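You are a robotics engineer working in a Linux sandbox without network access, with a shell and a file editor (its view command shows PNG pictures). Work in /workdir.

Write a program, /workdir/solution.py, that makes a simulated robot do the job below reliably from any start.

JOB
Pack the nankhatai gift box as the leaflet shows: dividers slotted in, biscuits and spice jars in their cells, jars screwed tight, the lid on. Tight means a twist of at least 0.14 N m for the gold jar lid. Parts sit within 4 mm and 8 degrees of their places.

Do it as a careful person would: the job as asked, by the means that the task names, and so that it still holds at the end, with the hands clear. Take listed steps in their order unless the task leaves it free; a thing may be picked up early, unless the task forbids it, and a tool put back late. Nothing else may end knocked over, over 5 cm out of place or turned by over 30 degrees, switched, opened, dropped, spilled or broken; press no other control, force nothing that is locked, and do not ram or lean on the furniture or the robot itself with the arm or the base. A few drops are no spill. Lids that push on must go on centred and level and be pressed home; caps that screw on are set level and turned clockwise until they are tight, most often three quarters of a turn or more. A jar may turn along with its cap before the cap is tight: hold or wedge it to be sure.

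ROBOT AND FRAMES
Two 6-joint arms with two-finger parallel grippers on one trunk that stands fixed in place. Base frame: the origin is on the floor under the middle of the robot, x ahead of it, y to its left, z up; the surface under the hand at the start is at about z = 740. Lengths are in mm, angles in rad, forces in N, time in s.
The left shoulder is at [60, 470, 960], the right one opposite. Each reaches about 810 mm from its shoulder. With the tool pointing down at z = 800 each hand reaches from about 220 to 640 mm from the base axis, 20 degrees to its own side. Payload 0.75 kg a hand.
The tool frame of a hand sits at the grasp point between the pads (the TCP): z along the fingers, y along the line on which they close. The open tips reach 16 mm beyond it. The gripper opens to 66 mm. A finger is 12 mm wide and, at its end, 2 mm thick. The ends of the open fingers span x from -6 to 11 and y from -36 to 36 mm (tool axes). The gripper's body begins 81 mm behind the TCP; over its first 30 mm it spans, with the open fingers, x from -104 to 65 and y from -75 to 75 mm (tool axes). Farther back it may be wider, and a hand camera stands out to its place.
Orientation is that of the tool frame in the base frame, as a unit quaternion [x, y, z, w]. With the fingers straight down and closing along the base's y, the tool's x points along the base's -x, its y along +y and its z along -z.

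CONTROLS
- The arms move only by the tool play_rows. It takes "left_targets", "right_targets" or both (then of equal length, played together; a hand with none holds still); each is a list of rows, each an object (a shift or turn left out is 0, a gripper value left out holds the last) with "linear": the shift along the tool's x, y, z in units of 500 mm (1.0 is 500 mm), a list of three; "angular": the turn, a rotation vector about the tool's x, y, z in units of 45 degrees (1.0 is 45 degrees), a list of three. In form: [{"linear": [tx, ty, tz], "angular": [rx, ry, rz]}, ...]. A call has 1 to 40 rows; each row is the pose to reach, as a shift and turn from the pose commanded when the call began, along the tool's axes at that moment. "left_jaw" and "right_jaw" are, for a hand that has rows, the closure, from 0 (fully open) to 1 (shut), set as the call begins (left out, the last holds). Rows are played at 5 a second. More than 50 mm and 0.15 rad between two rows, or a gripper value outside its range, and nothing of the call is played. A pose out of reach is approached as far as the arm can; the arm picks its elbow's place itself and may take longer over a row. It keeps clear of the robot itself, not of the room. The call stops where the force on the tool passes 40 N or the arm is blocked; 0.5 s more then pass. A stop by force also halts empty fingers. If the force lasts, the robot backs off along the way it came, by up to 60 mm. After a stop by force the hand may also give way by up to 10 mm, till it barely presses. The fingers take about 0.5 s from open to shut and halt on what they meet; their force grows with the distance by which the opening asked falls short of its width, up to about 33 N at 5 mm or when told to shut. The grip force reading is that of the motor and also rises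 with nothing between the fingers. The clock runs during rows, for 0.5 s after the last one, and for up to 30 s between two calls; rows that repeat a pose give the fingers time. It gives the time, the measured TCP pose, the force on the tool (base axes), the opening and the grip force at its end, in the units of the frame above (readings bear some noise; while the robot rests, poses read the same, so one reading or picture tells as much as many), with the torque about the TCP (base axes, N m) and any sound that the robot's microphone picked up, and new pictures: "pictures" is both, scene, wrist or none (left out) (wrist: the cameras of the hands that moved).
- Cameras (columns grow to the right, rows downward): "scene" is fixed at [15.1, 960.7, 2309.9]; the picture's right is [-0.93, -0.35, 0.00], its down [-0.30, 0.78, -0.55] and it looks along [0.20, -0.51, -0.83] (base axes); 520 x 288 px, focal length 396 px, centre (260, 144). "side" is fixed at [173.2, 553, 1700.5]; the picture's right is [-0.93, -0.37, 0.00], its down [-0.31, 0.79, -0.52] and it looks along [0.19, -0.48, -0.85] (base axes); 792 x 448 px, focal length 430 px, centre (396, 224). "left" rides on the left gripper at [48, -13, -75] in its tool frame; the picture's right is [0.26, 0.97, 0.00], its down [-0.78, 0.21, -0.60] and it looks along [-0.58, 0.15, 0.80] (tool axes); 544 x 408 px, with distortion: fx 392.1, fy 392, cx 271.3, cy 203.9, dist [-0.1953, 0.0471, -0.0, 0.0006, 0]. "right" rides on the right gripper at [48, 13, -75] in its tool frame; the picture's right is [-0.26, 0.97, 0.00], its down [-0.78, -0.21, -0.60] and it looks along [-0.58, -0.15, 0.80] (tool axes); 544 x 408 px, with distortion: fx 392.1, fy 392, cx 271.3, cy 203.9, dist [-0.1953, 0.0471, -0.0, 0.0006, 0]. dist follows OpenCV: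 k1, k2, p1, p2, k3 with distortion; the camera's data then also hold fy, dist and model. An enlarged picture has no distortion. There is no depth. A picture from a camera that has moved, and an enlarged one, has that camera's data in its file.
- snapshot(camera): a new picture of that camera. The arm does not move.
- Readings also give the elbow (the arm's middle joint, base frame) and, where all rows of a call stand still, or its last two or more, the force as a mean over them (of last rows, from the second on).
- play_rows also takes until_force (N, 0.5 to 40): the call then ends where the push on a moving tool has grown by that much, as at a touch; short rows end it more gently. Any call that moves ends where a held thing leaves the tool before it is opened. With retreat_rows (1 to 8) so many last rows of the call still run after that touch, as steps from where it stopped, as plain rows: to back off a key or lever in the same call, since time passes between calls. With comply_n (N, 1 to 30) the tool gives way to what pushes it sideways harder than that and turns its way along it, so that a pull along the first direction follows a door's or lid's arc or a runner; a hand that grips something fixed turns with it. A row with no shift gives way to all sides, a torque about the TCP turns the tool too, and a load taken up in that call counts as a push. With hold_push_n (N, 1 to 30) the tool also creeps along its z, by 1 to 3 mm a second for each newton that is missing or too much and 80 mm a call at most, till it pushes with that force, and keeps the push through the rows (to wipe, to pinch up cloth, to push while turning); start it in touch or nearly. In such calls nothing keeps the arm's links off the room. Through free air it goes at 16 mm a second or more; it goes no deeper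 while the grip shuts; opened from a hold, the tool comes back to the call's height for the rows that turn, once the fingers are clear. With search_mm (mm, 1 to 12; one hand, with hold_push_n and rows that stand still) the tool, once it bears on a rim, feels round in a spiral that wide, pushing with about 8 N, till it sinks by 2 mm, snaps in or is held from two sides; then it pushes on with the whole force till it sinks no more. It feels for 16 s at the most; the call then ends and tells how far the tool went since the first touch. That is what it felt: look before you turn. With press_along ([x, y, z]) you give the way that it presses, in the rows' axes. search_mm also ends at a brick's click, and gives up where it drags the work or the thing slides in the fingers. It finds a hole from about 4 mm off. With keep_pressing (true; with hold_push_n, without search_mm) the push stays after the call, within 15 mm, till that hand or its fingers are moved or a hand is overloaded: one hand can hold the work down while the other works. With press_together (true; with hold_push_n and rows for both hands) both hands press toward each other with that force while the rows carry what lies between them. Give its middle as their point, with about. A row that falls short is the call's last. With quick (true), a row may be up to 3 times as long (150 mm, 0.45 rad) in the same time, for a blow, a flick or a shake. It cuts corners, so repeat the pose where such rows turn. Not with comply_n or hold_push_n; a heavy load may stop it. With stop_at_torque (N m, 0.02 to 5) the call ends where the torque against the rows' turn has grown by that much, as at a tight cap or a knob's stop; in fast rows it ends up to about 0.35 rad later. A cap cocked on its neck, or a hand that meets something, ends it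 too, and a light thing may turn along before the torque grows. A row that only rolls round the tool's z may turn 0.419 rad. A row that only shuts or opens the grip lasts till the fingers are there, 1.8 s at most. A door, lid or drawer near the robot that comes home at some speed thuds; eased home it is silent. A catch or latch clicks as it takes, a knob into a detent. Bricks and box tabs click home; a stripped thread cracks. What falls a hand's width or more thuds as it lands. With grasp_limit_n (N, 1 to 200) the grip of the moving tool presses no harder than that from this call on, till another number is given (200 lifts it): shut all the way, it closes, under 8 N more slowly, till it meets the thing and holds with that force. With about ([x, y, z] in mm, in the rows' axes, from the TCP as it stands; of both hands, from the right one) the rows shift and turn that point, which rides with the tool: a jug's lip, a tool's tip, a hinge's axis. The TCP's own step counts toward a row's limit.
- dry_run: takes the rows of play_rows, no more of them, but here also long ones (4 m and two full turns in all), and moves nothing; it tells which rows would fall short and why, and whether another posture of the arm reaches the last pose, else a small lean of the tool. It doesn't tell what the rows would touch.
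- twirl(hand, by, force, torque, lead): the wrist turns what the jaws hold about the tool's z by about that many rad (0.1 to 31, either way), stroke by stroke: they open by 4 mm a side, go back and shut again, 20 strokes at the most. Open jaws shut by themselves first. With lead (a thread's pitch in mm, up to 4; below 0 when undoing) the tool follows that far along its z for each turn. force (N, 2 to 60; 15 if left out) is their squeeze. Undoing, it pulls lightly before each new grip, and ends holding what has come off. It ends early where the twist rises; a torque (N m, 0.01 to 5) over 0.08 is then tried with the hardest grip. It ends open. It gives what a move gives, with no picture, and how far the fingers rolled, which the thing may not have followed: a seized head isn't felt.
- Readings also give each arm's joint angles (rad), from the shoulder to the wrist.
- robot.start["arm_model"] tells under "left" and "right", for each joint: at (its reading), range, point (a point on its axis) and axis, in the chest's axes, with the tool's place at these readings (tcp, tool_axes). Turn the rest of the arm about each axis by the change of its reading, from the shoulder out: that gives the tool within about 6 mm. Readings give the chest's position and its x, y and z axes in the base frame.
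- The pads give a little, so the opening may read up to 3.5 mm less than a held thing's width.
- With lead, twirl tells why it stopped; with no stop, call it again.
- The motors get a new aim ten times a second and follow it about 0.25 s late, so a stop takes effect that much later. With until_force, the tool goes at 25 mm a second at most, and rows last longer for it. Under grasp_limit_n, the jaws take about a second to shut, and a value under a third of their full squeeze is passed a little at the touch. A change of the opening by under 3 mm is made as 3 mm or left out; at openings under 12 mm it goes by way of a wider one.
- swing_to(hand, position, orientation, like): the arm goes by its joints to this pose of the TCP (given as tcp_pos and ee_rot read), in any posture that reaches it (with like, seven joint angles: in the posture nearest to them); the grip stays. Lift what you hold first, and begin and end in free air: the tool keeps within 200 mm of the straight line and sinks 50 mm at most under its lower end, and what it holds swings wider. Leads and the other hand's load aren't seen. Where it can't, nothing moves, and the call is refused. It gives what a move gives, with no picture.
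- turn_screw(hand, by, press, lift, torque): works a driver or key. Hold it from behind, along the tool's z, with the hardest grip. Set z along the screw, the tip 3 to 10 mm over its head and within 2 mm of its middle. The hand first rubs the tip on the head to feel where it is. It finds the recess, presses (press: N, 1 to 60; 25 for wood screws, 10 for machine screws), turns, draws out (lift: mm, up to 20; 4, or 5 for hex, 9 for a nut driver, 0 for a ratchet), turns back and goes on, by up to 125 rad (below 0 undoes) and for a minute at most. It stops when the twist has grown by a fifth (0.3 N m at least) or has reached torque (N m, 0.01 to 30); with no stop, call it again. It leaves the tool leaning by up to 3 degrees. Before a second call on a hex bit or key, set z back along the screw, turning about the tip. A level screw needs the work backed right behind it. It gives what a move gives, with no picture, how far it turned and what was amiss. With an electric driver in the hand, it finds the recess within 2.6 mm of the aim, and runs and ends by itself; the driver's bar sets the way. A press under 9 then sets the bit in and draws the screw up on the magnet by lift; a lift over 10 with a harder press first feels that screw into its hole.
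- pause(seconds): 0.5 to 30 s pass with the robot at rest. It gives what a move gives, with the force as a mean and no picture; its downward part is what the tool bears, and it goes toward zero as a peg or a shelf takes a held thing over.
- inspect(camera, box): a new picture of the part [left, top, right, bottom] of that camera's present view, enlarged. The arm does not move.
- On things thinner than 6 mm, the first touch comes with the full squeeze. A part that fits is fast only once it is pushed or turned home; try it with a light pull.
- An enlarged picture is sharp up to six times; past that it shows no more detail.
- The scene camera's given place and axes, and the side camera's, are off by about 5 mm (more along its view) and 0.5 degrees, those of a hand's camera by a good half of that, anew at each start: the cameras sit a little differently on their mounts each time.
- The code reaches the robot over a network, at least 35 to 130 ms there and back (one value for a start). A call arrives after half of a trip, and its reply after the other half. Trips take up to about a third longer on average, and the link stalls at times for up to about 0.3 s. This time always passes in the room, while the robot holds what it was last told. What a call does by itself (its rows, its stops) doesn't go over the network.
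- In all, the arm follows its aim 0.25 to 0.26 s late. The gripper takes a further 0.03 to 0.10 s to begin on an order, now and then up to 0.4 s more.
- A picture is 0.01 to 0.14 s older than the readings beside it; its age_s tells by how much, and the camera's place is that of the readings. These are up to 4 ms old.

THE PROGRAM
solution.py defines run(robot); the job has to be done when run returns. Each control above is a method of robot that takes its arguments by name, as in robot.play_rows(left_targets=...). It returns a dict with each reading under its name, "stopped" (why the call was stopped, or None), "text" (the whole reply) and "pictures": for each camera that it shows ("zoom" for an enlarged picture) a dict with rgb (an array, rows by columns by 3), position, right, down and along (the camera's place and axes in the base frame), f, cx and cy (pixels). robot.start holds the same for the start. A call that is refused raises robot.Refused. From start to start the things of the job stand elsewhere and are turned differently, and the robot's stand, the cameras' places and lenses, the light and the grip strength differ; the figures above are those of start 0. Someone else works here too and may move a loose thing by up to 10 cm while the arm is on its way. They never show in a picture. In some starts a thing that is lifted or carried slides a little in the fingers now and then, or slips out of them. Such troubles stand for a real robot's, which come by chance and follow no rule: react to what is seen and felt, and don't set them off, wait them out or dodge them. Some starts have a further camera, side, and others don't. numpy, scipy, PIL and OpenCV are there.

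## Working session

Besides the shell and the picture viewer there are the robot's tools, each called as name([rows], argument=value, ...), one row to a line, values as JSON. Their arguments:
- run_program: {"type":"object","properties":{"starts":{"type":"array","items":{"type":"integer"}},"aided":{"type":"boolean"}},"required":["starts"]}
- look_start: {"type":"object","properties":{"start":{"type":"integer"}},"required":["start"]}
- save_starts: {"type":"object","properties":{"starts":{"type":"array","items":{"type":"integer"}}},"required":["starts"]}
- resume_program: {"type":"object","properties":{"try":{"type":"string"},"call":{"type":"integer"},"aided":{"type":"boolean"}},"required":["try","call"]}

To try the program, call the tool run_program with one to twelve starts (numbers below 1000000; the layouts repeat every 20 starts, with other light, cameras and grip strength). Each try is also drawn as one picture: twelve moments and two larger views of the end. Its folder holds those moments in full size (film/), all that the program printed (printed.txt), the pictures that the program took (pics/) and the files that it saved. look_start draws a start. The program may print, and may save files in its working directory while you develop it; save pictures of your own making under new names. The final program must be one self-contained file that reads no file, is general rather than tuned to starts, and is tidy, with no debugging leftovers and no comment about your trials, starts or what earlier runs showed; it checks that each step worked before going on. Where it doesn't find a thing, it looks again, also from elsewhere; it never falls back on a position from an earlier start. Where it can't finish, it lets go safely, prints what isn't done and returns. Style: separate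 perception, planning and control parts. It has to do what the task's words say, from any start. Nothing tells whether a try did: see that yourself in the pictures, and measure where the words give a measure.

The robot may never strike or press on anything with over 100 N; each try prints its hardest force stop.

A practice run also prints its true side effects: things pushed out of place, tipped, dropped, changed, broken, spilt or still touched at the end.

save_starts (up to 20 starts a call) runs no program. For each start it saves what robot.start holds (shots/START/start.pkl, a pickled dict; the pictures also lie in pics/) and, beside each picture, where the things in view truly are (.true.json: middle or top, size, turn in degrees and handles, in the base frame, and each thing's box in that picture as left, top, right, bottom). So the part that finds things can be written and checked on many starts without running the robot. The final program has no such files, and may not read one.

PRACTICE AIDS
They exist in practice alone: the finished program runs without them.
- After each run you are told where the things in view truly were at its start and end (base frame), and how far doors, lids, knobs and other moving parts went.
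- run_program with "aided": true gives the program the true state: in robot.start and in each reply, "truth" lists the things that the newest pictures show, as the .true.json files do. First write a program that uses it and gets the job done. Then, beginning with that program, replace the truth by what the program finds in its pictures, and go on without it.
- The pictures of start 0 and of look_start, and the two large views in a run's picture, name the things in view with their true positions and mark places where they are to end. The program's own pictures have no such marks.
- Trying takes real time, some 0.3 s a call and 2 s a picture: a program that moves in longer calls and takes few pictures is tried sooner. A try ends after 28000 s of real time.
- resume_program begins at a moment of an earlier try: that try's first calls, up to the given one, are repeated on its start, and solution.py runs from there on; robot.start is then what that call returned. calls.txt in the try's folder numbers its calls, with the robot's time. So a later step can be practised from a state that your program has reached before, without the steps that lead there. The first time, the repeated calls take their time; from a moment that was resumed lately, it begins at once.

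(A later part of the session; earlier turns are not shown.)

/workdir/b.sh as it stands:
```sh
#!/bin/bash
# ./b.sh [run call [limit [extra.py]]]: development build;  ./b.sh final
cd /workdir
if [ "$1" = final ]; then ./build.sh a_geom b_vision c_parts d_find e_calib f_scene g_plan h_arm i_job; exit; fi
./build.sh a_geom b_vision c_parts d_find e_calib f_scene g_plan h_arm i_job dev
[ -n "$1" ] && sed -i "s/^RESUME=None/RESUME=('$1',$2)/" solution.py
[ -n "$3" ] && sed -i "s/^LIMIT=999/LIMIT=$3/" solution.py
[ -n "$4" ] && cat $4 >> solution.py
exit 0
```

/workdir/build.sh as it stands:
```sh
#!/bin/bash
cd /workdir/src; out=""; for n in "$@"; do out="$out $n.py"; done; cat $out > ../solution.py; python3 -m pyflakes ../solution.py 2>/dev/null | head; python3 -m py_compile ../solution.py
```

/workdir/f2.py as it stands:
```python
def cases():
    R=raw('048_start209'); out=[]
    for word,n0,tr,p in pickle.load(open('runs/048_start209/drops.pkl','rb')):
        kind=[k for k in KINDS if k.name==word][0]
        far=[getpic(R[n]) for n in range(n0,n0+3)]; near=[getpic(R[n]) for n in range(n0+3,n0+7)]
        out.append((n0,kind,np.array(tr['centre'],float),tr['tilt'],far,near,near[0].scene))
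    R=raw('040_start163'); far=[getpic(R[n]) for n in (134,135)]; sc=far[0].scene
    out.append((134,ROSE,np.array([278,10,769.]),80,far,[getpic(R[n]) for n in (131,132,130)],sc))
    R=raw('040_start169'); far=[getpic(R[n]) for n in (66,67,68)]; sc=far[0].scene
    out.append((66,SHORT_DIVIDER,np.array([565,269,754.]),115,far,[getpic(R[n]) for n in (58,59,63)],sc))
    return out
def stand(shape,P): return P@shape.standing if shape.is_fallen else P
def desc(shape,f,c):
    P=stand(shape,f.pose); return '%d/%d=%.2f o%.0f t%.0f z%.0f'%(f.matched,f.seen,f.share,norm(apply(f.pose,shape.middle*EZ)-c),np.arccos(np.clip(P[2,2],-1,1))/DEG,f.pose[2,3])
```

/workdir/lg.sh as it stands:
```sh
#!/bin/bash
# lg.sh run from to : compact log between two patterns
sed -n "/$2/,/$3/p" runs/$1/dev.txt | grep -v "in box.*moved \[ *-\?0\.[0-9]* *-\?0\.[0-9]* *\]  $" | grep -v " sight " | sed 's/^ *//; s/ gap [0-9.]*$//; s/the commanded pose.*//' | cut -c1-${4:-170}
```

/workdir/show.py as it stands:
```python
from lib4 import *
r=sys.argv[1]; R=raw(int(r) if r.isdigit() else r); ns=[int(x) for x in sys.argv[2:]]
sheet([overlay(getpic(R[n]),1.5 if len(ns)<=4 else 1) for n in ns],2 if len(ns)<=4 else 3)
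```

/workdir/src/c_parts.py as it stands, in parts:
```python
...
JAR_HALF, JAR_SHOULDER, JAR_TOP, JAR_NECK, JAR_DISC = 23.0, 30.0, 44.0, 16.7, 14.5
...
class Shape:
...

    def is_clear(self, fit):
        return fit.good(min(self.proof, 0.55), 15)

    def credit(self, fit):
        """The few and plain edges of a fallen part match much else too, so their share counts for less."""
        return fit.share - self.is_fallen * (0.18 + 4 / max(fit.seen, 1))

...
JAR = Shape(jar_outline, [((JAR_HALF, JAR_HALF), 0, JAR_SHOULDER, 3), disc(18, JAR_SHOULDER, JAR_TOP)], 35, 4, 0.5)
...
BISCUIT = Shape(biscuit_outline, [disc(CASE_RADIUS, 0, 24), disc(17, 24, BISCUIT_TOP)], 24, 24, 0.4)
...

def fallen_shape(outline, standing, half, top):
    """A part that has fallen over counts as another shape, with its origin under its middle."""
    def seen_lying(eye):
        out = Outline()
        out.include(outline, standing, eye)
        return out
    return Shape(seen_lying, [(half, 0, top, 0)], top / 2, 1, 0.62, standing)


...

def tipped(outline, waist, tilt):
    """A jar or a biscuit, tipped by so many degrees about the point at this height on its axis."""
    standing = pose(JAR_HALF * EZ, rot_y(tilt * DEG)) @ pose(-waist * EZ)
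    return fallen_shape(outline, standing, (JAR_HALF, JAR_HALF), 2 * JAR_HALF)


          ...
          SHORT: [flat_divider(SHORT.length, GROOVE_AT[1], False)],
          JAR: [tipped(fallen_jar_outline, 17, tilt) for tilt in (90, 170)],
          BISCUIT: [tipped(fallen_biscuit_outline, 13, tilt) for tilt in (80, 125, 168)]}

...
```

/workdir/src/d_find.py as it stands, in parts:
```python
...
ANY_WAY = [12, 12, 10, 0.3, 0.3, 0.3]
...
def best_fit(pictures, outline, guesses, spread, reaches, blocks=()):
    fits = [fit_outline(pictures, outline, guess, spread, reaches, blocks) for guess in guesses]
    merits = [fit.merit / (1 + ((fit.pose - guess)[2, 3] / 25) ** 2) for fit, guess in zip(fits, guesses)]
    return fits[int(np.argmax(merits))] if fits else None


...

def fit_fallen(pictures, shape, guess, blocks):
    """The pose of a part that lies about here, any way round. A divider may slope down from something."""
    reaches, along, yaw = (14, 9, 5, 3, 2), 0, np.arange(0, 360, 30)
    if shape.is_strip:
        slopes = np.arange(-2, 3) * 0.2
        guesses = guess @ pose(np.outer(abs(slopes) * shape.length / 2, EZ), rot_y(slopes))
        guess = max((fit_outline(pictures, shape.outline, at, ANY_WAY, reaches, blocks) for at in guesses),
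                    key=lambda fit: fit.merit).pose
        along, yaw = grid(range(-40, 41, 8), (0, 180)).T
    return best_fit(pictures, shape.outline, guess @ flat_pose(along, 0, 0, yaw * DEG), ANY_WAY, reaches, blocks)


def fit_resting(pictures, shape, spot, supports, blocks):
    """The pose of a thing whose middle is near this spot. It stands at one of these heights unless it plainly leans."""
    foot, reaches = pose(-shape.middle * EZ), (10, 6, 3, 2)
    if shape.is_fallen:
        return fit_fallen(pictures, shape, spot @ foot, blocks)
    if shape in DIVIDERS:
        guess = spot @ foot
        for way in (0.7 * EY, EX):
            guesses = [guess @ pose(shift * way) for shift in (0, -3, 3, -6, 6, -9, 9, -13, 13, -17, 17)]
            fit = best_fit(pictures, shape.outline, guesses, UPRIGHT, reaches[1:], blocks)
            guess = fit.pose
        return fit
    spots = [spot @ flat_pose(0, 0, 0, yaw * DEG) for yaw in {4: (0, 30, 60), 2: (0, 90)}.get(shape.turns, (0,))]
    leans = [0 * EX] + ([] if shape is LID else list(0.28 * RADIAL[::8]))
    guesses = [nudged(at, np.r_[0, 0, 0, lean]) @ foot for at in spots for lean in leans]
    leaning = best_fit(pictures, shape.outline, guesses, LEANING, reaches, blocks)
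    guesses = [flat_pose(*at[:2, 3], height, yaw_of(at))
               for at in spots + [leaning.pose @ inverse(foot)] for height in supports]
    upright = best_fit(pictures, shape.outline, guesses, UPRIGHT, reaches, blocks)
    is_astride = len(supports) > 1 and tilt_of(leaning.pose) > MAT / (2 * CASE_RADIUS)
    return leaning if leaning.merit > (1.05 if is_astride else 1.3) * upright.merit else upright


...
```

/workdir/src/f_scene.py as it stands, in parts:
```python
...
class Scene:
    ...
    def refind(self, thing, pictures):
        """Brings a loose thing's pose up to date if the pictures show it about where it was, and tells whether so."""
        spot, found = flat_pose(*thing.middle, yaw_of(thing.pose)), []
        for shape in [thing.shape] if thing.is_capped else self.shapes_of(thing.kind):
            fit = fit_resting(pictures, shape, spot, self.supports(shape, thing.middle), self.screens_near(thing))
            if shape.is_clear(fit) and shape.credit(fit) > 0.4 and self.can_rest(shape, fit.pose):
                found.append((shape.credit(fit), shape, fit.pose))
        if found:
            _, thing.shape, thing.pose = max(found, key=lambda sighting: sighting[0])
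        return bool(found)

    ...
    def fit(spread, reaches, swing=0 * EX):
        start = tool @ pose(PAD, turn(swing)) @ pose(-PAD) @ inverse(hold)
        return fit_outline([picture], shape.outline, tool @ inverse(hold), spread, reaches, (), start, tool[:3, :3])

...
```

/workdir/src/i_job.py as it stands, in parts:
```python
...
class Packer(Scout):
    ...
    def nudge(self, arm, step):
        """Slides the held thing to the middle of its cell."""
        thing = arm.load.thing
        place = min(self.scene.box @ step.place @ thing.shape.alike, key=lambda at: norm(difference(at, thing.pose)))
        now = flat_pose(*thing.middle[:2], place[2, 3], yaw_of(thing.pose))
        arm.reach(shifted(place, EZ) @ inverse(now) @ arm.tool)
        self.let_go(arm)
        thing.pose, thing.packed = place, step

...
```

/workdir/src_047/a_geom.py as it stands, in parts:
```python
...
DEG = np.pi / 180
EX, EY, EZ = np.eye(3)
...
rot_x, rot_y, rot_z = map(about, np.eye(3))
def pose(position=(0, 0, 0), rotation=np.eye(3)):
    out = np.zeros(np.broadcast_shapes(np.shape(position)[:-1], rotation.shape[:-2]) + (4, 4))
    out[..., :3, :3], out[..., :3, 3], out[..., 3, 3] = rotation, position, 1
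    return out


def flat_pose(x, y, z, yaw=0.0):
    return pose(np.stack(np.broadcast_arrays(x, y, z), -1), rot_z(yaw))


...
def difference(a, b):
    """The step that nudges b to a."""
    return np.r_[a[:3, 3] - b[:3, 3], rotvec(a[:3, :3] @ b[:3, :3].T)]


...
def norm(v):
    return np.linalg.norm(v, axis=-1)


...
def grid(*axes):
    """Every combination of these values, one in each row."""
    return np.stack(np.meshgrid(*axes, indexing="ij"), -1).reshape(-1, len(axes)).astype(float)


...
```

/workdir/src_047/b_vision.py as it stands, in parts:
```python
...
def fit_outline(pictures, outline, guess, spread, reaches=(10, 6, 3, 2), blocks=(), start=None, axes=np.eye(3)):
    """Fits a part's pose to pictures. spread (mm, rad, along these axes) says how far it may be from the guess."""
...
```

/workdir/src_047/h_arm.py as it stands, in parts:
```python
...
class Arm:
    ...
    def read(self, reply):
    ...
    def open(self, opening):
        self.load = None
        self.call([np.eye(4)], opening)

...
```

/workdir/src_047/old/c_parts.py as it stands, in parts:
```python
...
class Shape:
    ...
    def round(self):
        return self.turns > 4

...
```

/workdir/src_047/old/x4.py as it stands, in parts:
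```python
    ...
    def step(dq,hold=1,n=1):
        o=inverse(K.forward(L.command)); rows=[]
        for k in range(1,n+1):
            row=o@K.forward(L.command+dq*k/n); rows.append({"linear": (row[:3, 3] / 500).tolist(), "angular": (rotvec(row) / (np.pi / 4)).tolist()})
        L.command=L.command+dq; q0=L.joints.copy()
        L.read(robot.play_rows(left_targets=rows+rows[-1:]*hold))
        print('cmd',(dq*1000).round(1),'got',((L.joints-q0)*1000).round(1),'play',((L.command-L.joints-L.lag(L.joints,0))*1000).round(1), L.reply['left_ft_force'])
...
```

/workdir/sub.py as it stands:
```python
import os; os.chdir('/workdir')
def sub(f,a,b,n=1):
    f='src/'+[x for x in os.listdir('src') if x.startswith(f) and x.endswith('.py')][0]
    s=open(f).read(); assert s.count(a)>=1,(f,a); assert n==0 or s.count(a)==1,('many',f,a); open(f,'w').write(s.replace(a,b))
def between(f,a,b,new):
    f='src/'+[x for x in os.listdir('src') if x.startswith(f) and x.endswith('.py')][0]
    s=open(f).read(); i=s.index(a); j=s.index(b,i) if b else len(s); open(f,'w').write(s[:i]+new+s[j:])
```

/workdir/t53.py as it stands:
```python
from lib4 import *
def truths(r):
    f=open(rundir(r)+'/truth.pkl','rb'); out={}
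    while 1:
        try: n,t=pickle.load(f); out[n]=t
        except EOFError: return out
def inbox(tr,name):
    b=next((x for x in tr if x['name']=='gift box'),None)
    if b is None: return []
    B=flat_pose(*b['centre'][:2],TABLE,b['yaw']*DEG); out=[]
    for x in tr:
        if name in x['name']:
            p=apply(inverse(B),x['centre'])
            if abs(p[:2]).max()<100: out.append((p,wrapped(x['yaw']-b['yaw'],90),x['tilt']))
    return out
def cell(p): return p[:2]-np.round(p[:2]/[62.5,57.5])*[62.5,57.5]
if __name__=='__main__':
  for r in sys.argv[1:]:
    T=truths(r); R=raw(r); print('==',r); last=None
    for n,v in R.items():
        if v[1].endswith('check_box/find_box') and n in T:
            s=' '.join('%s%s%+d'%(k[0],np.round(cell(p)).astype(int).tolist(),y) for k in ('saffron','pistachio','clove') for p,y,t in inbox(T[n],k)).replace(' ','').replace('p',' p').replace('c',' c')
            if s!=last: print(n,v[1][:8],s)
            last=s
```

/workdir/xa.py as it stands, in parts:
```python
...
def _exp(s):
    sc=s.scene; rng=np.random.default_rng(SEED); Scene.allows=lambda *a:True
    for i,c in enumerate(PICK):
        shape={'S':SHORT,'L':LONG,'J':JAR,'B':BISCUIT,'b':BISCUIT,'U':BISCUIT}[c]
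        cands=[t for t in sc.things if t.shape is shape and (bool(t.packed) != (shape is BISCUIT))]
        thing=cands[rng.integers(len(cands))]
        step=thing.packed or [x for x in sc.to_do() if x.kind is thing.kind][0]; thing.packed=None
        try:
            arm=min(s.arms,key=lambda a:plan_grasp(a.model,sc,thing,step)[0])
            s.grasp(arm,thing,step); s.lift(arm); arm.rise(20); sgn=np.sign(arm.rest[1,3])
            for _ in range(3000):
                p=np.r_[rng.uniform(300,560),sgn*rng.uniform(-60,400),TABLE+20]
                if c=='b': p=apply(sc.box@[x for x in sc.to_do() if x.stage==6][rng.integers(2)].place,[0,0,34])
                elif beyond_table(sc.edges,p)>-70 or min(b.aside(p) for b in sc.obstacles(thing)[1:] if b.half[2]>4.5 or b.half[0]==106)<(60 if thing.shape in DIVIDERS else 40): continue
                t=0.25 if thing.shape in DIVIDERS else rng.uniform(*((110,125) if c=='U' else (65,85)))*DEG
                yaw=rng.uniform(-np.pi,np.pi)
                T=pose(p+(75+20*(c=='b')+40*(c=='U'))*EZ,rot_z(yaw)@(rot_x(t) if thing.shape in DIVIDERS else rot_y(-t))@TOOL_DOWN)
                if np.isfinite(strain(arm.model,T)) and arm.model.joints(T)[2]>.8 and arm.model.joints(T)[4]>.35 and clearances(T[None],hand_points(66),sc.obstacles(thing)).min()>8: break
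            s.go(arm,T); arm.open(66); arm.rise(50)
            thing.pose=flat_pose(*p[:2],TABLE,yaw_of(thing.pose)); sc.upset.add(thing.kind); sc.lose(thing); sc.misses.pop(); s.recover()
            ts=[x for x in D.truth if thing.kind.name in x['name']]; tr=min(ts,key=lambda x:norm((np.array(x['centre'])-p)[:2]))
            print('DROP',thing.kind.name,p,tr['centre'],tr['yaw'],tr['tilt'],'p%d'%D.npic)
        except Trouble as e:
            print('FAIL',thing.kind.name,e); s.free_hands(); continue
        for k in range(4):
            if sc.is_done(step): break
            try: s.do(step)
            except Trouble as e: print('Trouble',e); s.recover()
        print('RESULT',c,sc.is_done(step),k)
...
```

```bash
cd /workdir; cut -c1-200 runs/050*/dev.txt | tail -30; python3 - <<'E'
s=open('/workdir/xa.py').read()
s=s.replace("tr=min(ts,key=lambda x:norm((np.array(x['centre'])-p)[:2]))","tr=min(ts,key=lambda x:norm((np.array(x['centre'])-p)[:2]),default=dict(centre=0,yaw=0,tilt=0))")
open('/workdir/xa.py','w').write(s)
E
python3 show.py 50 77 78 79 80 2>&1 | tail -1
```

```text
  locate right cocoa biscuit [ 399.6 -152.4  747. ]
  p73 resting 72/96 [-0.2 0.3 -0.2 0.0 0.0 -0.0] z 746.8
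  p74 refit cocoa biscuit 75/96 [-0.2 -0.6 1.1 -0.0 -0.0 -0.0] 
     move c252 [0.7 -0.2 1.3 -0.0 -0.2 -0.1] e1.84 tilt 36 gap 61.9
     move c253 [-0.6 -1.9 -1.4 -0.4 0.2 0.2] e1.84 tilt 36 gap 61.9
     shut c254 47.2 [-0.2 2.6 -0.5 0.5 -0.0 0.3]
     move c255 [0.6 1.0 -0.7 0.3 -0.2 -0.3] e1.84 tilt 36 gap 47.2
   !! 258 None ['right hand out of reach, approached as far as the arm can: row 15 (row 15: joint 6 at its end (1 is at the shoulder); short by 16.0 mm and 0.017 rad)']
   !! 260 None ['heard: thud']
  p75 box 466/609 w0.70 [-0.4 -0.4 -0.1 -0.1 0.0 0.0] 
    p75 in box pistachio jar 79/89 [-0.1 1.0 -0.0 0.0 -0.0 -0.4] moved [0.1 0. ]  
    p75 in box clove jar 63/94 [-0.9 -0.7 0.0 -0.0 0.0 -0.9] moved [ 0.1 -0.1]  
    p75 in box saffron jar 82/89 [0.5 0.5 0.0 0.0 0.0 0.5] moved [0.1 0. ]  
  p78 stock [('cocoa *', 342, -448, 738, 11)] missing []
*** Traceback (most recent call last):
  File "solution.py", line 2513, in _work
    try: work(s)
         ~~~~^^^
  File "solution.py", line 2594, in _exp
    ts=[x for x in D.truth if thing.kind.name in x['name']]; tr=min(ts,key=lambda x:norm((np.array(x['centre'])-p)[:2]))
                                                                ~~~^^^^^^^^^^^^^^^^^^^^^^^^^^^^^^^^^^^^^^^^^^^^^^^^^^^^^
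ValueError: min() iterable argument is empty

*** Giving up: min() iterable argument is empty.
*** Not done: lid on the saffron jar; lid on the pistachio jar; lid on the clove jar; saffron jar screwed tight; pistachio jar screwed tight; clove jar screwed tight; cocoa biscuit in its place; rose 
END calls 276 pics 78 t 551 real 89
KeyError: 79
```

View /workdir/runs/050_start209/film.png

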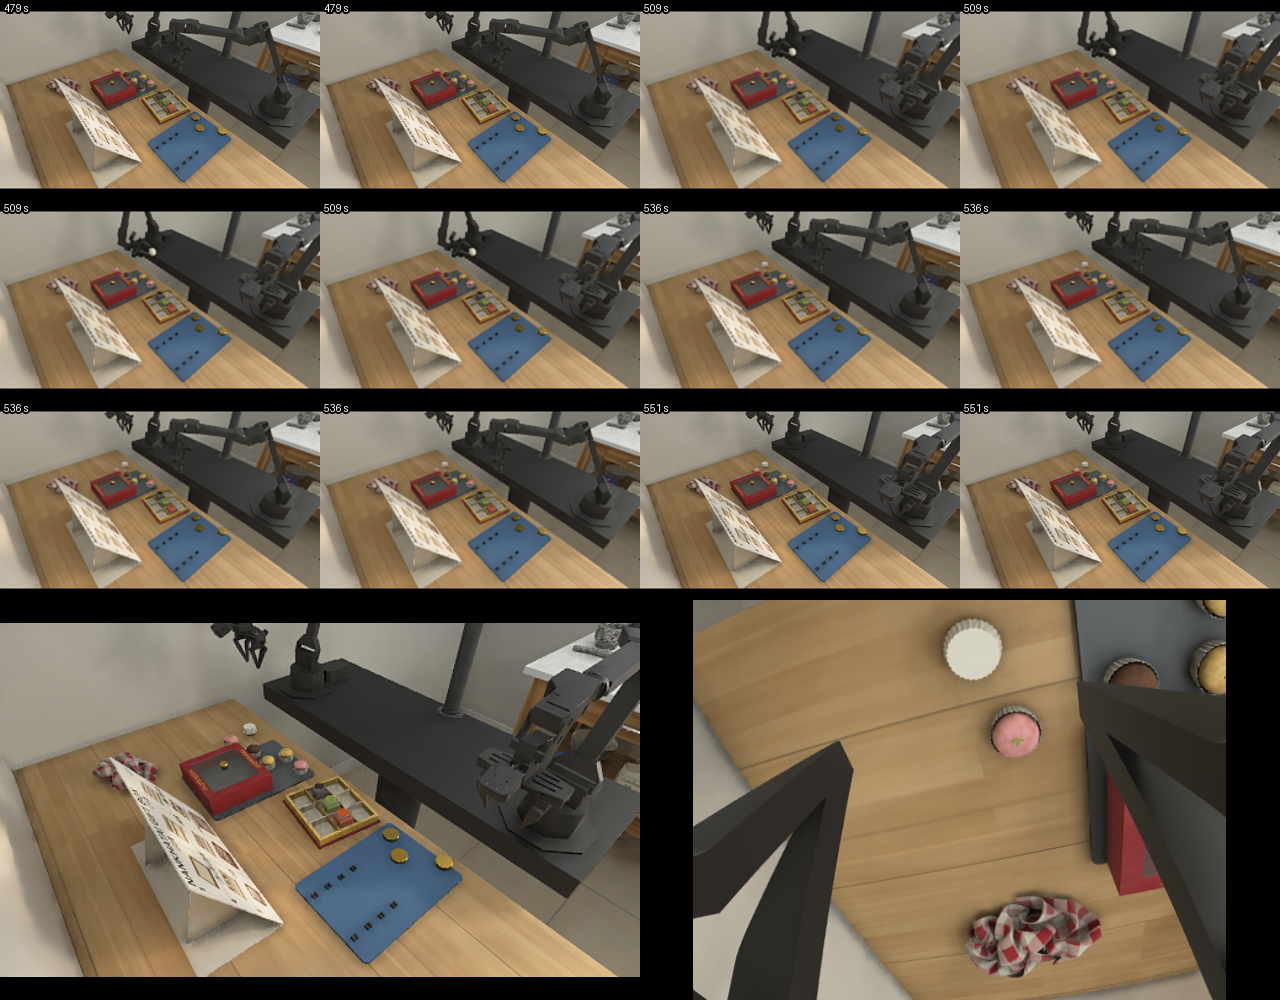

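```bash
cd /workdir; ./b.sh 046_start209 246 999 xa.py
```

```text
(no output)
```

resume_program(try="046_start209", call=246, aided=true)

```text
start 209: the program ran to its end; ended at 1334 s after 403 calls; force stops 0; side effects: none; picture: runs/051_start209/film.png
truly, at the start (base frame, mm): gift box middle [495.0, 24.0, 753.0], turned -88.0 degrees; long divider middle [480.0, 300.0, 758.0], turned -90.0 degrees; long divider middle [520.0, 300.0, 758.0], turned -90.0 degrees; short divider middle [560.0, 300.0, 758.0], turned -90.0 degrees; short divider middle [600.0, 300.0, 758.0], turned -90.0 degrees; square saffron jar middle [394.0, 353.0, 770.0], turned 165.0 degrees; square pistachio jar middle [400.0, 185.0, 770.0], turned 169.0 degrees; square clove jar middle [435.0, 446.0, 766.0], turned -164.0 degrees; cardamom biscuit case middle [401.0, -239.0, 764.0], turned -92.0 degrees; rose biscuit case middle [334.0, -155.0, 764.0], turned -92.0 degrees; cocoa biscuit case middle [401.0, -324.0, 764.0], turned -93.0 degrees; cocoa biscuit case middle [404.0, -157.0, 764.0], turned -92.0 degrees; rose biscuit case middle [426.0, -434.0, 756.0], turned -32.0 degrees; cardamom biscuit case middle [331.0, -236.0, 764.0], turned -92.0 degrees; gift box lid middle [546.0, -244.0, 786.0], turned -92.0 degrees; gold jar lid middle [298.0, 364.0, 754.0], turned 140.0 degrees
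truly, at the end (base frame, mm): gift box middle [322.0, 11.0, 753.0], turned -90.0 degrees; long divider middle [293.0, 12.0, 756.0], turned -90.0 degrees; long divider middle [351.0, 11.0, 756.0], turned -90.0 degrees; short divider middle [322.0, 43.0, 756.0], turned 0.0 degrees; short divider middle [322.0, -20.0, 756.0], turned 180.0 degrees; square saffron jar middle [323.0, 73.0, 768.0], turned -180.0 degrees; square pistachio jar middle [321.0, 12.0, 768.0], turned -179.0 degrees; square clove jar middle [318.0, -54.0, 768.0], turned 90.0 degrees; cardamom biscuit case middle [401.0, -239.0, 764.0], turned -92.0 degrees; rose biscuit case middle [379.0, 10.0, 762.0], turned -55.0 degrees; cocoa biscuit case middle [401.0, -324.0, 764.0], turned -93.0 degrees; cocoa biscuit case middle [358.0, -461.0, 757.0], turned 169.0 degrees; rose biscuit case middle [426.0, -434.0, 756.0], turned -32.0 degrees; cardamom biscuit case middle [331.0, -236.0, 764.0], turned -92.0 degrees; gift box lid middle [546.0, -244.0, 786.0], turned -92.0 degrees; gold jar lid middle [290.0, 365.0, 754.0], turned 140.0 degrees
DROP cocoa biscuit [ 358.1 -378.2  760. ] 0 0 0 p78
Trouble the cocoa biscuit isn't seen clearly
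Trouble the cocoa biscuit isn't seen clearly
Trouble the cocoa biscuit isn't seen clearly
Trouble the cocoa biscuit isn't seen clearly
RESULT U False 3
DROP pistachio jar [504.8 399.4 760. ] [519.0, 399.0, 771.0] -103.0 90 p105
RESULT J True 1
DROP rose biscuit [391.7  21.8 780.3] [400.0, 7.0, 767.0] 36.0 134 p121
The rose biscuit isn't in its place.
Trouble the left hand has shut to 33.6 mm instead of 43.5 mm
RESULT b True 3
DROP short divider [547.1 201.5 760. ] [485.0, 215.0, 755.0] 136.0 83 p149
RESULT S True 1
DROP pistachio jar [555.2  80.3 760. ] [488.0, 59.0, 763.0] -77.0 90 p162
RESULT J True 1
Not done: lid on the saffron jar; lid on the pistachio jar; lid on the clove jar; saffron jar screwed tight; pistachio jar screwed tight; clove jar screwed tight; cocoa biscuit in its place; cardamom biscuit in its place; cardamom biscuit in its place; rose biscuit in its place; cocoa biscuit in its place; box lid in its place.
```

```bash
cd /workdir; ./lg.sh 051_start209 "DROP cocoa" "RESULT U" | head -50; ./lg.sh 051_start209 "DROP rose" "RESULT b" | grep -v "in box.*jar" | head -90; python3 show.py 51 79 80 81 82
```

```text
*** DROP cocoa biscuit [ 358.1 -378.2  760. ] 0 0 0 p78
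STEP 13 cocoa biscuit in its place call 275 t 547 real 104
locate right cocoa biscuit [ 355.6 -461.4  737.8]
p79 resting 45/96 [-0.2 0.8 14.2 8.3 10.9 0.4] z 751.2
p79 resting* 66/115 [-0.4 1.3 0.3 40.0 1.0 58.3] z 742.6
p79 resting* 76/95 [-2.4 -0.3 1.6 -36.2 29.3 -70.9] z 745.2
p79 resting* 76/96 [-0.7 1.2 5.3 -19.7 -8.1 27.5] z 744.1
p80 resting 52/157 [2.2 -0.0 12.0 8.8 -7.6 -1.0] z 750.4
p80 resting* 87/191 [3.9 1.0 -2.1 -24.4 -48.2 -8.7] z 746.2
p80 resting* 90/176 [2.8 0.4 -4.3 -9.2 49.4 -84.1] z 741.5
p80 resting* 141/176 [3.1 0.7 -3.0 -10.4 9.1 79.1] z 736.4
p80 refit cocoa biscuit 65/81 [0.6 0.6 0.3 1.3 -0.8 1.1] 
p81 resting 94/257 [-0.9 -0.6 15.1 11.6 2.6 -0.2] z 750.9
p81 resting* 126/248 [-1.3 0.5 0.5 38.1 -22.5 41.2] z 743.0
p81 resting* 126/273 [0.6 -0.7 -5.7 -15.9 -58.2 107.6] z 739.1
p81 resting* 196/264 [-0.2 -0.2 -0.4 -13.4 -8.6 88.8] z 736.6
p81 refit cocoa biscuit 73/84 [-0.1 -0.8 2.2 -2.5 -1.5 0.8] 
p82 resting 104/360 [0.8 -0.8 10.9 0.0 -0.0 0.0] z 747.7
p82 resting* 177/364 [1.5 -1.0 -1.6 -37.1 59.1 120.3] z 746.4
p82 resting* 173/365 [1.4 -0.2 -7.1 50.5 -41.7 70.5] z 742.5
p82 resting* 258/356 [0.9 -0.4 -2.9 0.1 -13.2 15.9] z 735.5
p82 refit cocoa biscuit 79/90 [-1.6 -0.6 -0.3 -0.2 2.2 0.9] 
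*** Trouble the cocoa biscuit isn't seen clearly
p83 box 478/618 w0.70 [0.3 0.2 -0.1 -0.1 0.0 -0.1] 
STEP 13 cocoa biscuit in its place call 291 t 587 real 171
locate right cocoa biscuit [ 361.7 -456.6  735.2]
p84 resting 46/96 [0.8 0.8 12.9 15.2 26.1 0.1] z 750.0
p84 resting* 68/114 [-0.6 1.5 1.6 25.0 33.5 -42.8] z 742.0
p84 resting* 73/96 [-1.2 0.9 5.1 -64.8 -28.4 -164.6] z 747.1
p84 resting* 76/96 [-0.6 1.5 7.1 -3.4 -22.4 -29.4] z 743.7
p85 resting 64/192 [2.5 -1.7 3.7 0.0 -0.0 0.2] z 744.6
p85 resting* 113/227 [-0.6 -0.1 -4.3 36.7 25.3 -14.6] z 744.3
p85 resting* 122/184 [1.5 -1.0 -9.1 16.4 -56.2 57.8] z 743.0
p85 resting* 115/185 [-0.1 -0.3 -1.0 -8.8 -15.7 -98.3] z 741.8
p85 refit cocoa biscuit 69/91 [-0.5 -0.4 1.0 -0.7 -0.2 -0.3] 
!! 297 None ["right hand out of reach, approached as far as the arm can: row 19 (row 19: the arm would meet the robot's body; short by 4.0 mm and 0.052 rad)"]
!! 298 None ["right hand out of reach, approached as far as the arm can: row 1 (row 1: the arm would meet the robot's body; short by 4.0 mm and 0.087 rad)"]
p86 resting 68/203 [1.4 -0.4 12.3 0.0 -0.0 -0.7] z 745.3
p86 resting* 113/241 [-1.0 1.1 3.5 27.8 38.7 -86.6] z 743.7
p86 resting* 109/204 [0.8 -0.0 -1.3 25.2 -39.6 -37.3] z 739.7
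p86 resting* 115/194 [0.0 0.5 2.4 4.4 -14.7 -38.2] z 737.2
p86 refit cocoa biscuit 14/15 [-0.4 -0.7 -1.0 -4.9 2.4 -2.0] BAD
locate right cocoa biscuit [ 370.6 -443.1  743.9]
p87 resting 44/96 [-0.7 1.1 16.6 1.9 5.5 -0.2] z 749.8
p87 resting* 65/115 [-0.8 0.9 2.4 20.4 43.3 -73.8] z 742.9
p87 resting* 64/92 [0.8 0.2 -2.3 39.4 -36.1 -6.0] z 740.9
p87 resting* 73/96 [-0.8 1.0 7.7 1.7 -22.6 -151.5] z 742.7
p88 resting 68/192 [0.5 -0.1 8.8 6.3 12.1 -0.3] z 750.1
p88 resting* 116/228 [-0.0 -0.1 -3.8 47.4 -6.7 68.4] z 744.6
p88 resting* 117/181 [0.2 -0.5 -1.8 -33.5 31.6 -75.6] z 746.0
*** DROP rose biscuit [391.7  21.8 780.3] [400.0, 7.0, 767.0] 36.0 134 p121
STEP 14 rose biscuit in its place call 437 t 875 real 597
locate left rose biscuit [389.9  16.5 747.3]
p122 resting 34/85 [-5.1 3.5 20.2 -10.2 -11.8 0.7] z 766.8
p122 resting* 59/89 [-1.3 -0.3 5.2 -30.5 -7.5 -31.0] z 755.2
p122 resting* 79/92 [0.5 -0.3 -0.2 7.9 18.2 7.2] z 747.9
p122 resting* 65/96 [-1.8 1.4 8.2 -19.5 21.8 142.2] z 756.6
p123 box 291/402 w0.61 [1.9 -4.2 0.4 -0.1 0.0 -0.1] BAD
p123 resting 41/166 [4.7 -4.5 4.0 7.6 10.3 0.1] z 750.1
p123 resting* 66/171 [-0.1 -3.1 -1.6 -16.5 12.9 -34.5] z 746.4
p123 resting* 92/187 [-0.1 -1.1 -3.1 4.6 52.4 27.8] z 752.2
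p123 resting* 86/176 [0.5 -0.4 -2.4 10.2 18.7 -48.4] z 745.6
p123 refit rose biscuit 87/97 [1.5 -3.5 1.7 0.4 0.3 1.3] 
p124 box 155/336 w0.43 [-6.6 5.0 -6.5 0.1 -0.0 0.1] BAD
p124 resting 44/211 [1.5 2.4 3.4 12.5 1.2 0.2] z 751.1
p124 resting* 97/261 [-1.5 4.1 -1.5 -18.5 -21.8 150.4] z 748.2
p124 resting* 109/284 [-1.8 3.4 -2.8 8.1 18.0 -6.3] z 746.8
p124 resting* 107/260 [-1.5 3.4 -3.0 10.8 20.7 -46.2] z 747.0
p124 refit rose biscuit 55/95 [0.7 5.8 0.4 -0.2 2.5 0.6] 
p125 box 337/416 w0.72 [-0.4 -0.4 -0.3 -0.2 -0.1 0.1] 
p125 resting 69/284 [0.4 -2.4 2.8 6.9 -1.6 -0.4] z 750.2
p125 resting* 115/365 [-2.9 -3.0 -1.1 -1.6 18.9 1.7] z 748.4
p125 resting* 201/395 [-3.4 -1.8 -0.4 8.9 -10.2 -23.9] z 748.5
p125 resting* 151/355 [-3.3 -2.1 -1.1 2.5 21.0 -55.8] z 748.5
p125 refit rose biscuit 88/97 [-2.1 -1.9 -0.6 -0.1 -3.2 -0.7] 
move c446 [-1.0 0.1 -3.7 0.2 0.5 -0.1] e0.98 tilt 21
move c447 [4.5 -0.9 9.2 -0.6 -0.3 0.6] e1.06 tilt 21
shut c448 44.4 [-2.1 -0.5 -2.8 0.1 -0.2 -0.5]
move c449 [-4.7 1.2 -10.5 0.9 0.4 -0.5] e1.07 tilt 22
move c450 [-0.2 0.8 -0.3 0.1 0.1 -0.2] e1.07 tilt 21
HANDOVER (array([ 377.2,  -29.7, 1003.4]), 'z', array([ 21., -79.,  58.]), 'q', array([-0.9,  0.8,  1.7, -2.8,  1.5, -0.2]), 'taker', array([0.8, 0.5, 1.1, 0.4, 1.4, 0.5]
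p127 offered 107/155 [2.1 -1.1 0.5 1.2 -4.7 -2.4]
p128 offered 148/243 [-0.0 -0.0 0.7 0.7 -0.2 -0.1]
move c458 [0.4 0.5 3.5 0.2 -0.3 -0.2] e1.25 tilt 26
move c459 [-1.6 0.8 0.3 0.2 0.1 0.2] e1.26 tilt 26
move c460 [1.0 -0.7 -1.5 -0.1 -0.2 0.0] e1.26 tilt 26
shut c461 47.9 [-0.3 0.1 -0.0 -0.0 0.1 0.0]
move c463 [-1.9 -0.1 10.3 -0.9 -0.4 -0.3] e1.92 tilt 55
SLIDE left [334.6  21.4] -90 -> [310.  10.] -90 4
p129 box 436/626 w0.64 [0.9 0.8 0.1 -0.0 -0.0 -0.1] 
p130 box 142/164 w0.75 [0.2 -0.5 0.6 -0.1 -0.0 -0.1] 
move c469 [-0.4 1.0 1.0 0.3 0.0 -0.1] e1.11 tilt 0
shut c470 7.7 [-0.1 -0.9 -1.0 -0.2 0.3 -0.0]
move c474 [0.6 0.5 -4.1 -0.0 0.3 0.1] e1.03 tilt 1
p131 box 440/587 w0.70 [-0.0 -0.9 0.3 -0.1 0.1 0.1] 
p132 held 25/48 30/49 29/50 29/49 [-0.6 -0.1 -0.1 -0.0 0.0 0.0] 
p132 box 109/126 w0.82 [0.4 0.9 0.3 0.2 0.1 0.1] 
move c480 [0.6 -0.9 -1.5 -0.1 0.2 0.0] e0.80 tilt 0
move c481 [1.9 0.5 -0.3 0.2 -0.2 -0.4] e0.79 tilt 0
move c482 [-0.9 -1.9 -2.7 -0.3 0.0 -0.2] e0.81 tilt 0
move c483 [0.4 1.0 3.1 -0.2 0.2 0.1] e0.78 tilt 0
move c484 [0.5 0.8 1.6 -0.0 -0.0 0.3] e0.80 tilt 0
lower 10.6 [0.5 0.8 10.6 -0.0 -0.0 0.3]
p133 box 374/556 w0.59 [-0.9 -0.6 0.1 -0.2 0.1 -0.1] 
p134 box 232/286 w0.76 [0.5 0.6 -0.2 -0.1 -0.0 0.0] 
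p134 in box rose biscuit 51/96 [-4.2 -0.2 0.0 0.0 -0.0 0.4] moved [-1.   3.3]  OFF
p135 box 244/288 w0.76 [0.3 0.0 0.1 -0.1 -0.0 -0.0] 
p135 in box rose biscuit 54/93 [-4.6 -0.6 0.0 0.0 -0.0 0.4] moved [-0.4  0.4]  OFF
*** The rose biscuit isn't in its place.
STEP 14 rose biscuit in its place call 493 t 988 real 753
locate left rose biscuit [373.4  17.7 746.3]
p136 resting 62/96 [0.5 -1.6 0.0 -0.0 -0.0 0.0] z 746.4
p136 resting* 59/87 [1.8 -0.1 -11.6 25.6 14.9 -124.9] z 737.7
p136 resting* 54/91 [1.8 -1.9 -13.2 -1.2 -12.4 -178.0] z 734.4
p136 resting* 92/109 [1.5 -0.6 -9.1 -2.7 -2.7 91.4] z 738.2
p137 box 290/343 w0.76 [-0.9 -0.3 0.2 -0.2 -0.2 0.0] 
p137 resting 114/181 [-0.0 0.7 2.5 0.0 0.0 0.0] z 748.9
p137 resting* 94/175 [0.8 1.6 -7.2 41.4 -48.3 152.1] z 746.8
p137 resting* 99/191 [0.1 1.8 0.9 -6.2 -11.4 -122.5] z 748.6
p137 resting* 126/183 [-1.1 2.0 -8.5 1.2 -5.7 -97.0] z 738.9
p137 refit rose biscuit 58/85 [-0.7 0.3 -0.7 0.0 0.2 0.0] 
move c499 [2.2 1.4 1.0 -0.0 -0.3 0.1] e1.20 tilt 6
move c500 [1.6 -1.3 6.1 -0.3 -0.4 0.1] e1.20 tilt 6
*** Trouble the left hand has shut to 33.6 mm instead of 43.5 mm
p138 box 424/563 w0.71 [0.6 -0.6 0.2 -0.1 0.1 -0.1] 
STEP 14 rose biscuit in its place call 508 t 1026 real 788
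locate right rose biscuit [372.8  16.2 748.1]
p139 resting 62/96 [-0.1 -1.0 -0.9 0.0 -0.0 -0.1] z 747.2
p139 resting* 69/115 [2.0 1.7 -11.4 -21.6 12.0 -5.7] z 739.8
p139 resting* 60/93 [0.1 0.0 -4.6 11.2 34.3 170.8] z 746.4
p139 resting* 70/95 [-0.3 -0.7 -0.1 10.8 -9.7 81.2] z 749.6
p140 box 216/255 w0.74 [-0.1 0.8 0.3 -0.1 0.1 -0.0] 
p140 resting 130/183 [-0.3 -0.9 -0.2 2.2 -6.1 0.0] z 747.1
p140 resting* 132/228 [3.2 1.9 -13.0 -36.0 1.9 -16.5] z 739.5
p140 resting* 105/182 [0.6 0.7 -4.5 3.7 -40.0 -171.6] z 746.0
p140 resting* 133/195 [1.1 -0.6 -8.8 21.5 -9.7 -116.9] z 740.7
p140 refit rose biscuit 64/88 [0.2 0.0 -0.1 0.0 -0.2 -0.0] 
p141 box 219/262 w0.79 [0.3 -0.0 -0.0 0.1 0.1 0.1] 
p141 resting 167/255 [0.1 0.1 0.4 -0.0 -0.0 -0.0] z 747.3
p141 resting* 142/260 [0.4 1.2 -10.6 -18.1 8.8 -109.0] z 738.3
```

View /workdir/v/o.png

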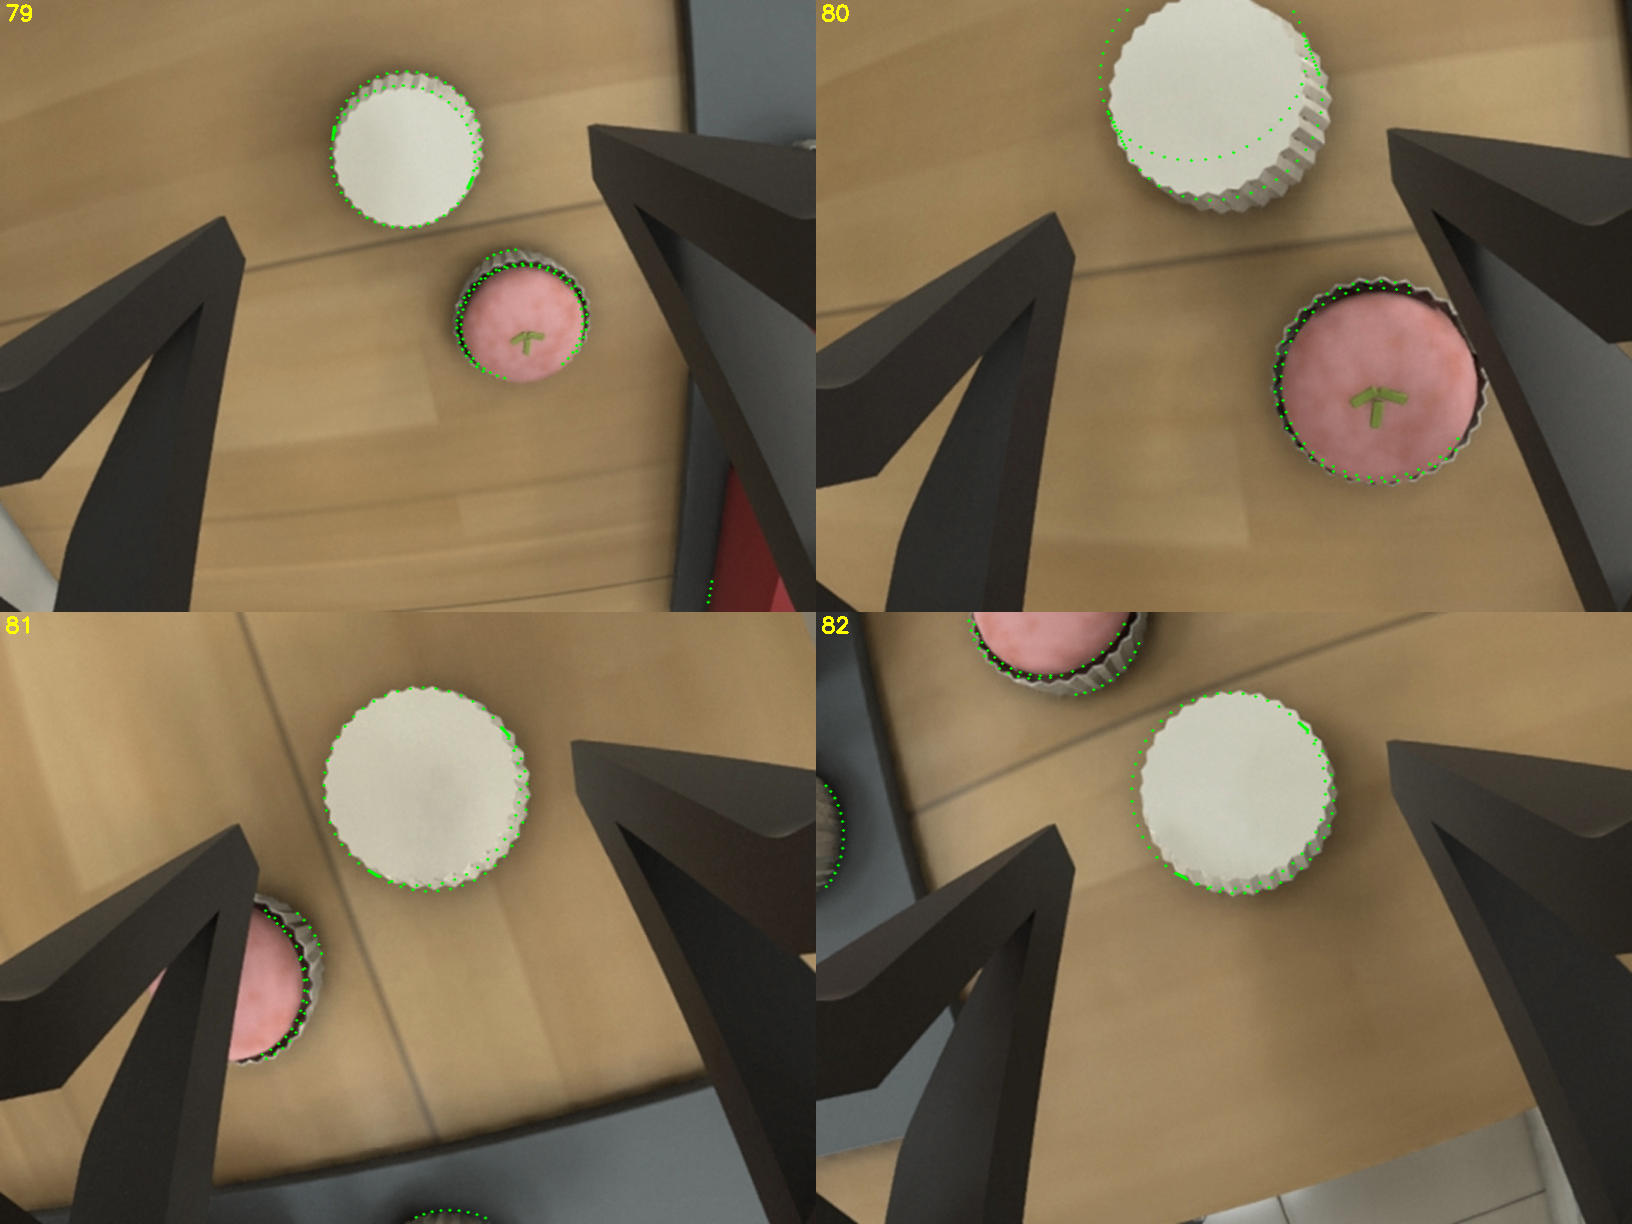

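```bash
cd /workdir; cat > e.py <<'E'
from sub import *
sub('c_','def fallen_shape(outline, standing, half, top):','def fallen_shape(outline, standing, half, top, turns=1):')
sub('c_','top / 2, 1, 0.62, standing)','top / 2, turns, 0.62, standing)')
sub('c_','def tipped(outline, waist, tilt):','def tipped(outline, waist, tilt, turns=1):')
sub('c_','(JAR_HALF, JAR_HALF), 2 * JAR_HALF)','(JAR_HALF, JAR_HALF), 2 * JAR_HALF, turns)')
sub('c_','''          JAR: [tipped(fallen_jar_outline, 17, tilt) for tilt in (90, 170)],
          BISCUIT: [tipped(fallen_biscuit_outline, 13, tilt) for tilt in (80, 125, 168)]}''','''          JAR: [tipped(fallen_jar_outline, 17, *way) for way in ((90, 1), (180, JAR.turns))],
          BISCUIT: [tipped(fallen_biscuit_outline, 13, *way) for way in ((80, 1), (125, 1), (180, BISCUIT.turns))]}''')
sub('c_','''    def is_clear(self, fit):''','''    def nearest(self, at, other):
        """Of the poses that look like this one, the one nearest to the other."""
        return min(at @ self.alike, key=lambda turned: norm(difference(turned, other)))

    def is_clear(self, fit):''')
between('d_','def fit_fallen(','def fit_resting','''def fit_fallen(pictures, shape, spot, blocks):
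    """The pose of a part that lies near this spot, any way round. A divider may slope down from something."""
    foot, reaches = pose(-shape.middle * EZ), (14, 9, 5, 3, 2)
    if not shape.is_strip:
        lean = pose(rotation=rot_y(-0.2 * (shape.turns > 1)))
        guesses = spot @ flat_pose(0, 0, 0, np.arange(0, 360, 30) * DEG) @ lean @ foot
        return best_fit(pictures, shape.outline, guesses, ANY_WAY, reaches, blocks)
    slopes = np.arange(-2, 3) * 0.2
    guesses = spot @ foot @ pose(np.outer(abs(slopes) * shape.length / 2, EZ), rot_y(slopes))
    fits = [fit_outline(pictures, shape.outline, guess, ANY_WAY, reaches, blocks) for guess in guesses]
    along, yaw = grid(range(-40, 41, 8), (0, np.pi)).T
    guesses = max(fits, key=lambda fit: fit.merit).pose @ flat_pose(along, 0, 0, yaw)
    return best_fit(pictures, shape.outline, guesses, ANY_WAY, reaches, blocks)


''')
sub('d_','''    foot, reaches = pose(-shape.middle * EZ), (10, 6, 3, 2)
    if shape.is_fallen:
        return fit_fallen(pictures, shape, spot @ foot, blocks)
''','''    if shape.is_fallen:
        return fit_fallen(pictures, shape, spot, blocks)
    foot, reaches = pose(-shape.middle * EZ), (10, 6, 3, 2)
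''')
sub('f_','found.append((shape.credit(fit), shape, fit.pose))','found.append((shape.credit(fit), shape, shape.nearest(fit.pose, thing.pose)))')
sub('i_','''        place = min(self.scene.box @ step.place @ thing.shape.alike, key=lambda at: norm(difference(at, thing.pose)))
''','''        place = thing.shape.nearest(self.scene.box @ step.place, thing.pose)
''')
E
python3 e.py; (python3 t93.py 0 > /tmp/a0 2>&1 &) ; python3 t93.py 1 > /tmp/a1 2>&1; sleep 15; cat /tmp/a0 /tmp/a1 | grep -v "^    giver"; sed -i "s/^SEED,PICK=.*/SEED,PICK=2,'UULbB'/" xa.py; ./b.sh 046_start209 246 999 xa.py
```

```text
75 pistachio jar 160 3s True 12
    cost 2.8 inf 0.1s pick tilt 9 [-3.3  0.  34.9]
93 saffron jar 90 3s True 17
    cost 0.1 inf 0.1s pick tilt 4 [-2.  0. 33.]
111 short divider 98 10s True 10
    cost 1.1 inf 0.3s pick tilt 4 [49.1  0.  13.7]
129 cardamom biscuit 80 16s True 12
    cost 13.6 inf 0.2s pick tilt 19 [ 0.9  0.  33.7]
147 rose biscuit 80 7s True 11
    cost inf 12.7 0.1s pick tilt 45 [-4.3  0.  39.6]
165 cocoa biscuit 160 3s True 16
    cost inf 3.6 0.4s pick tilt 21 [-1.7  6.5 32.9]
183 long divider 76 8s True 6
    cost inf 0.9 0.3s pick tilt 13 [47.8  0.  14.9]
84 clove jar 90 5s True 5
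    cost inf 0.2 0.1s pick tilt 8 [-3.   0.  33.3]
102 short divider 90 12s True 15
    cost 10.8 inf 0.2s pick tilt 10 [46.   0.  13.5]
120 rose biscuit 80 5s True 11
    cost inf 25.9 0.1s pick tilt 31 [ 5.   0.  33.5]
138 cardamom biscuit 80 6s True 4
    cost inf 2.3 0.1s pick tilt 32 [-5.   0.  33.5]
156 cocoa biscuit 180 15s True 7
    cost 4.5 4.6 1.7s pick tilt 29 [-4.8  4.8 32.9]
174 long divider 67 9s True 13
    cost 12.9 inf 0.3s pick tilt 19 [-54.    0.   13.5]
```

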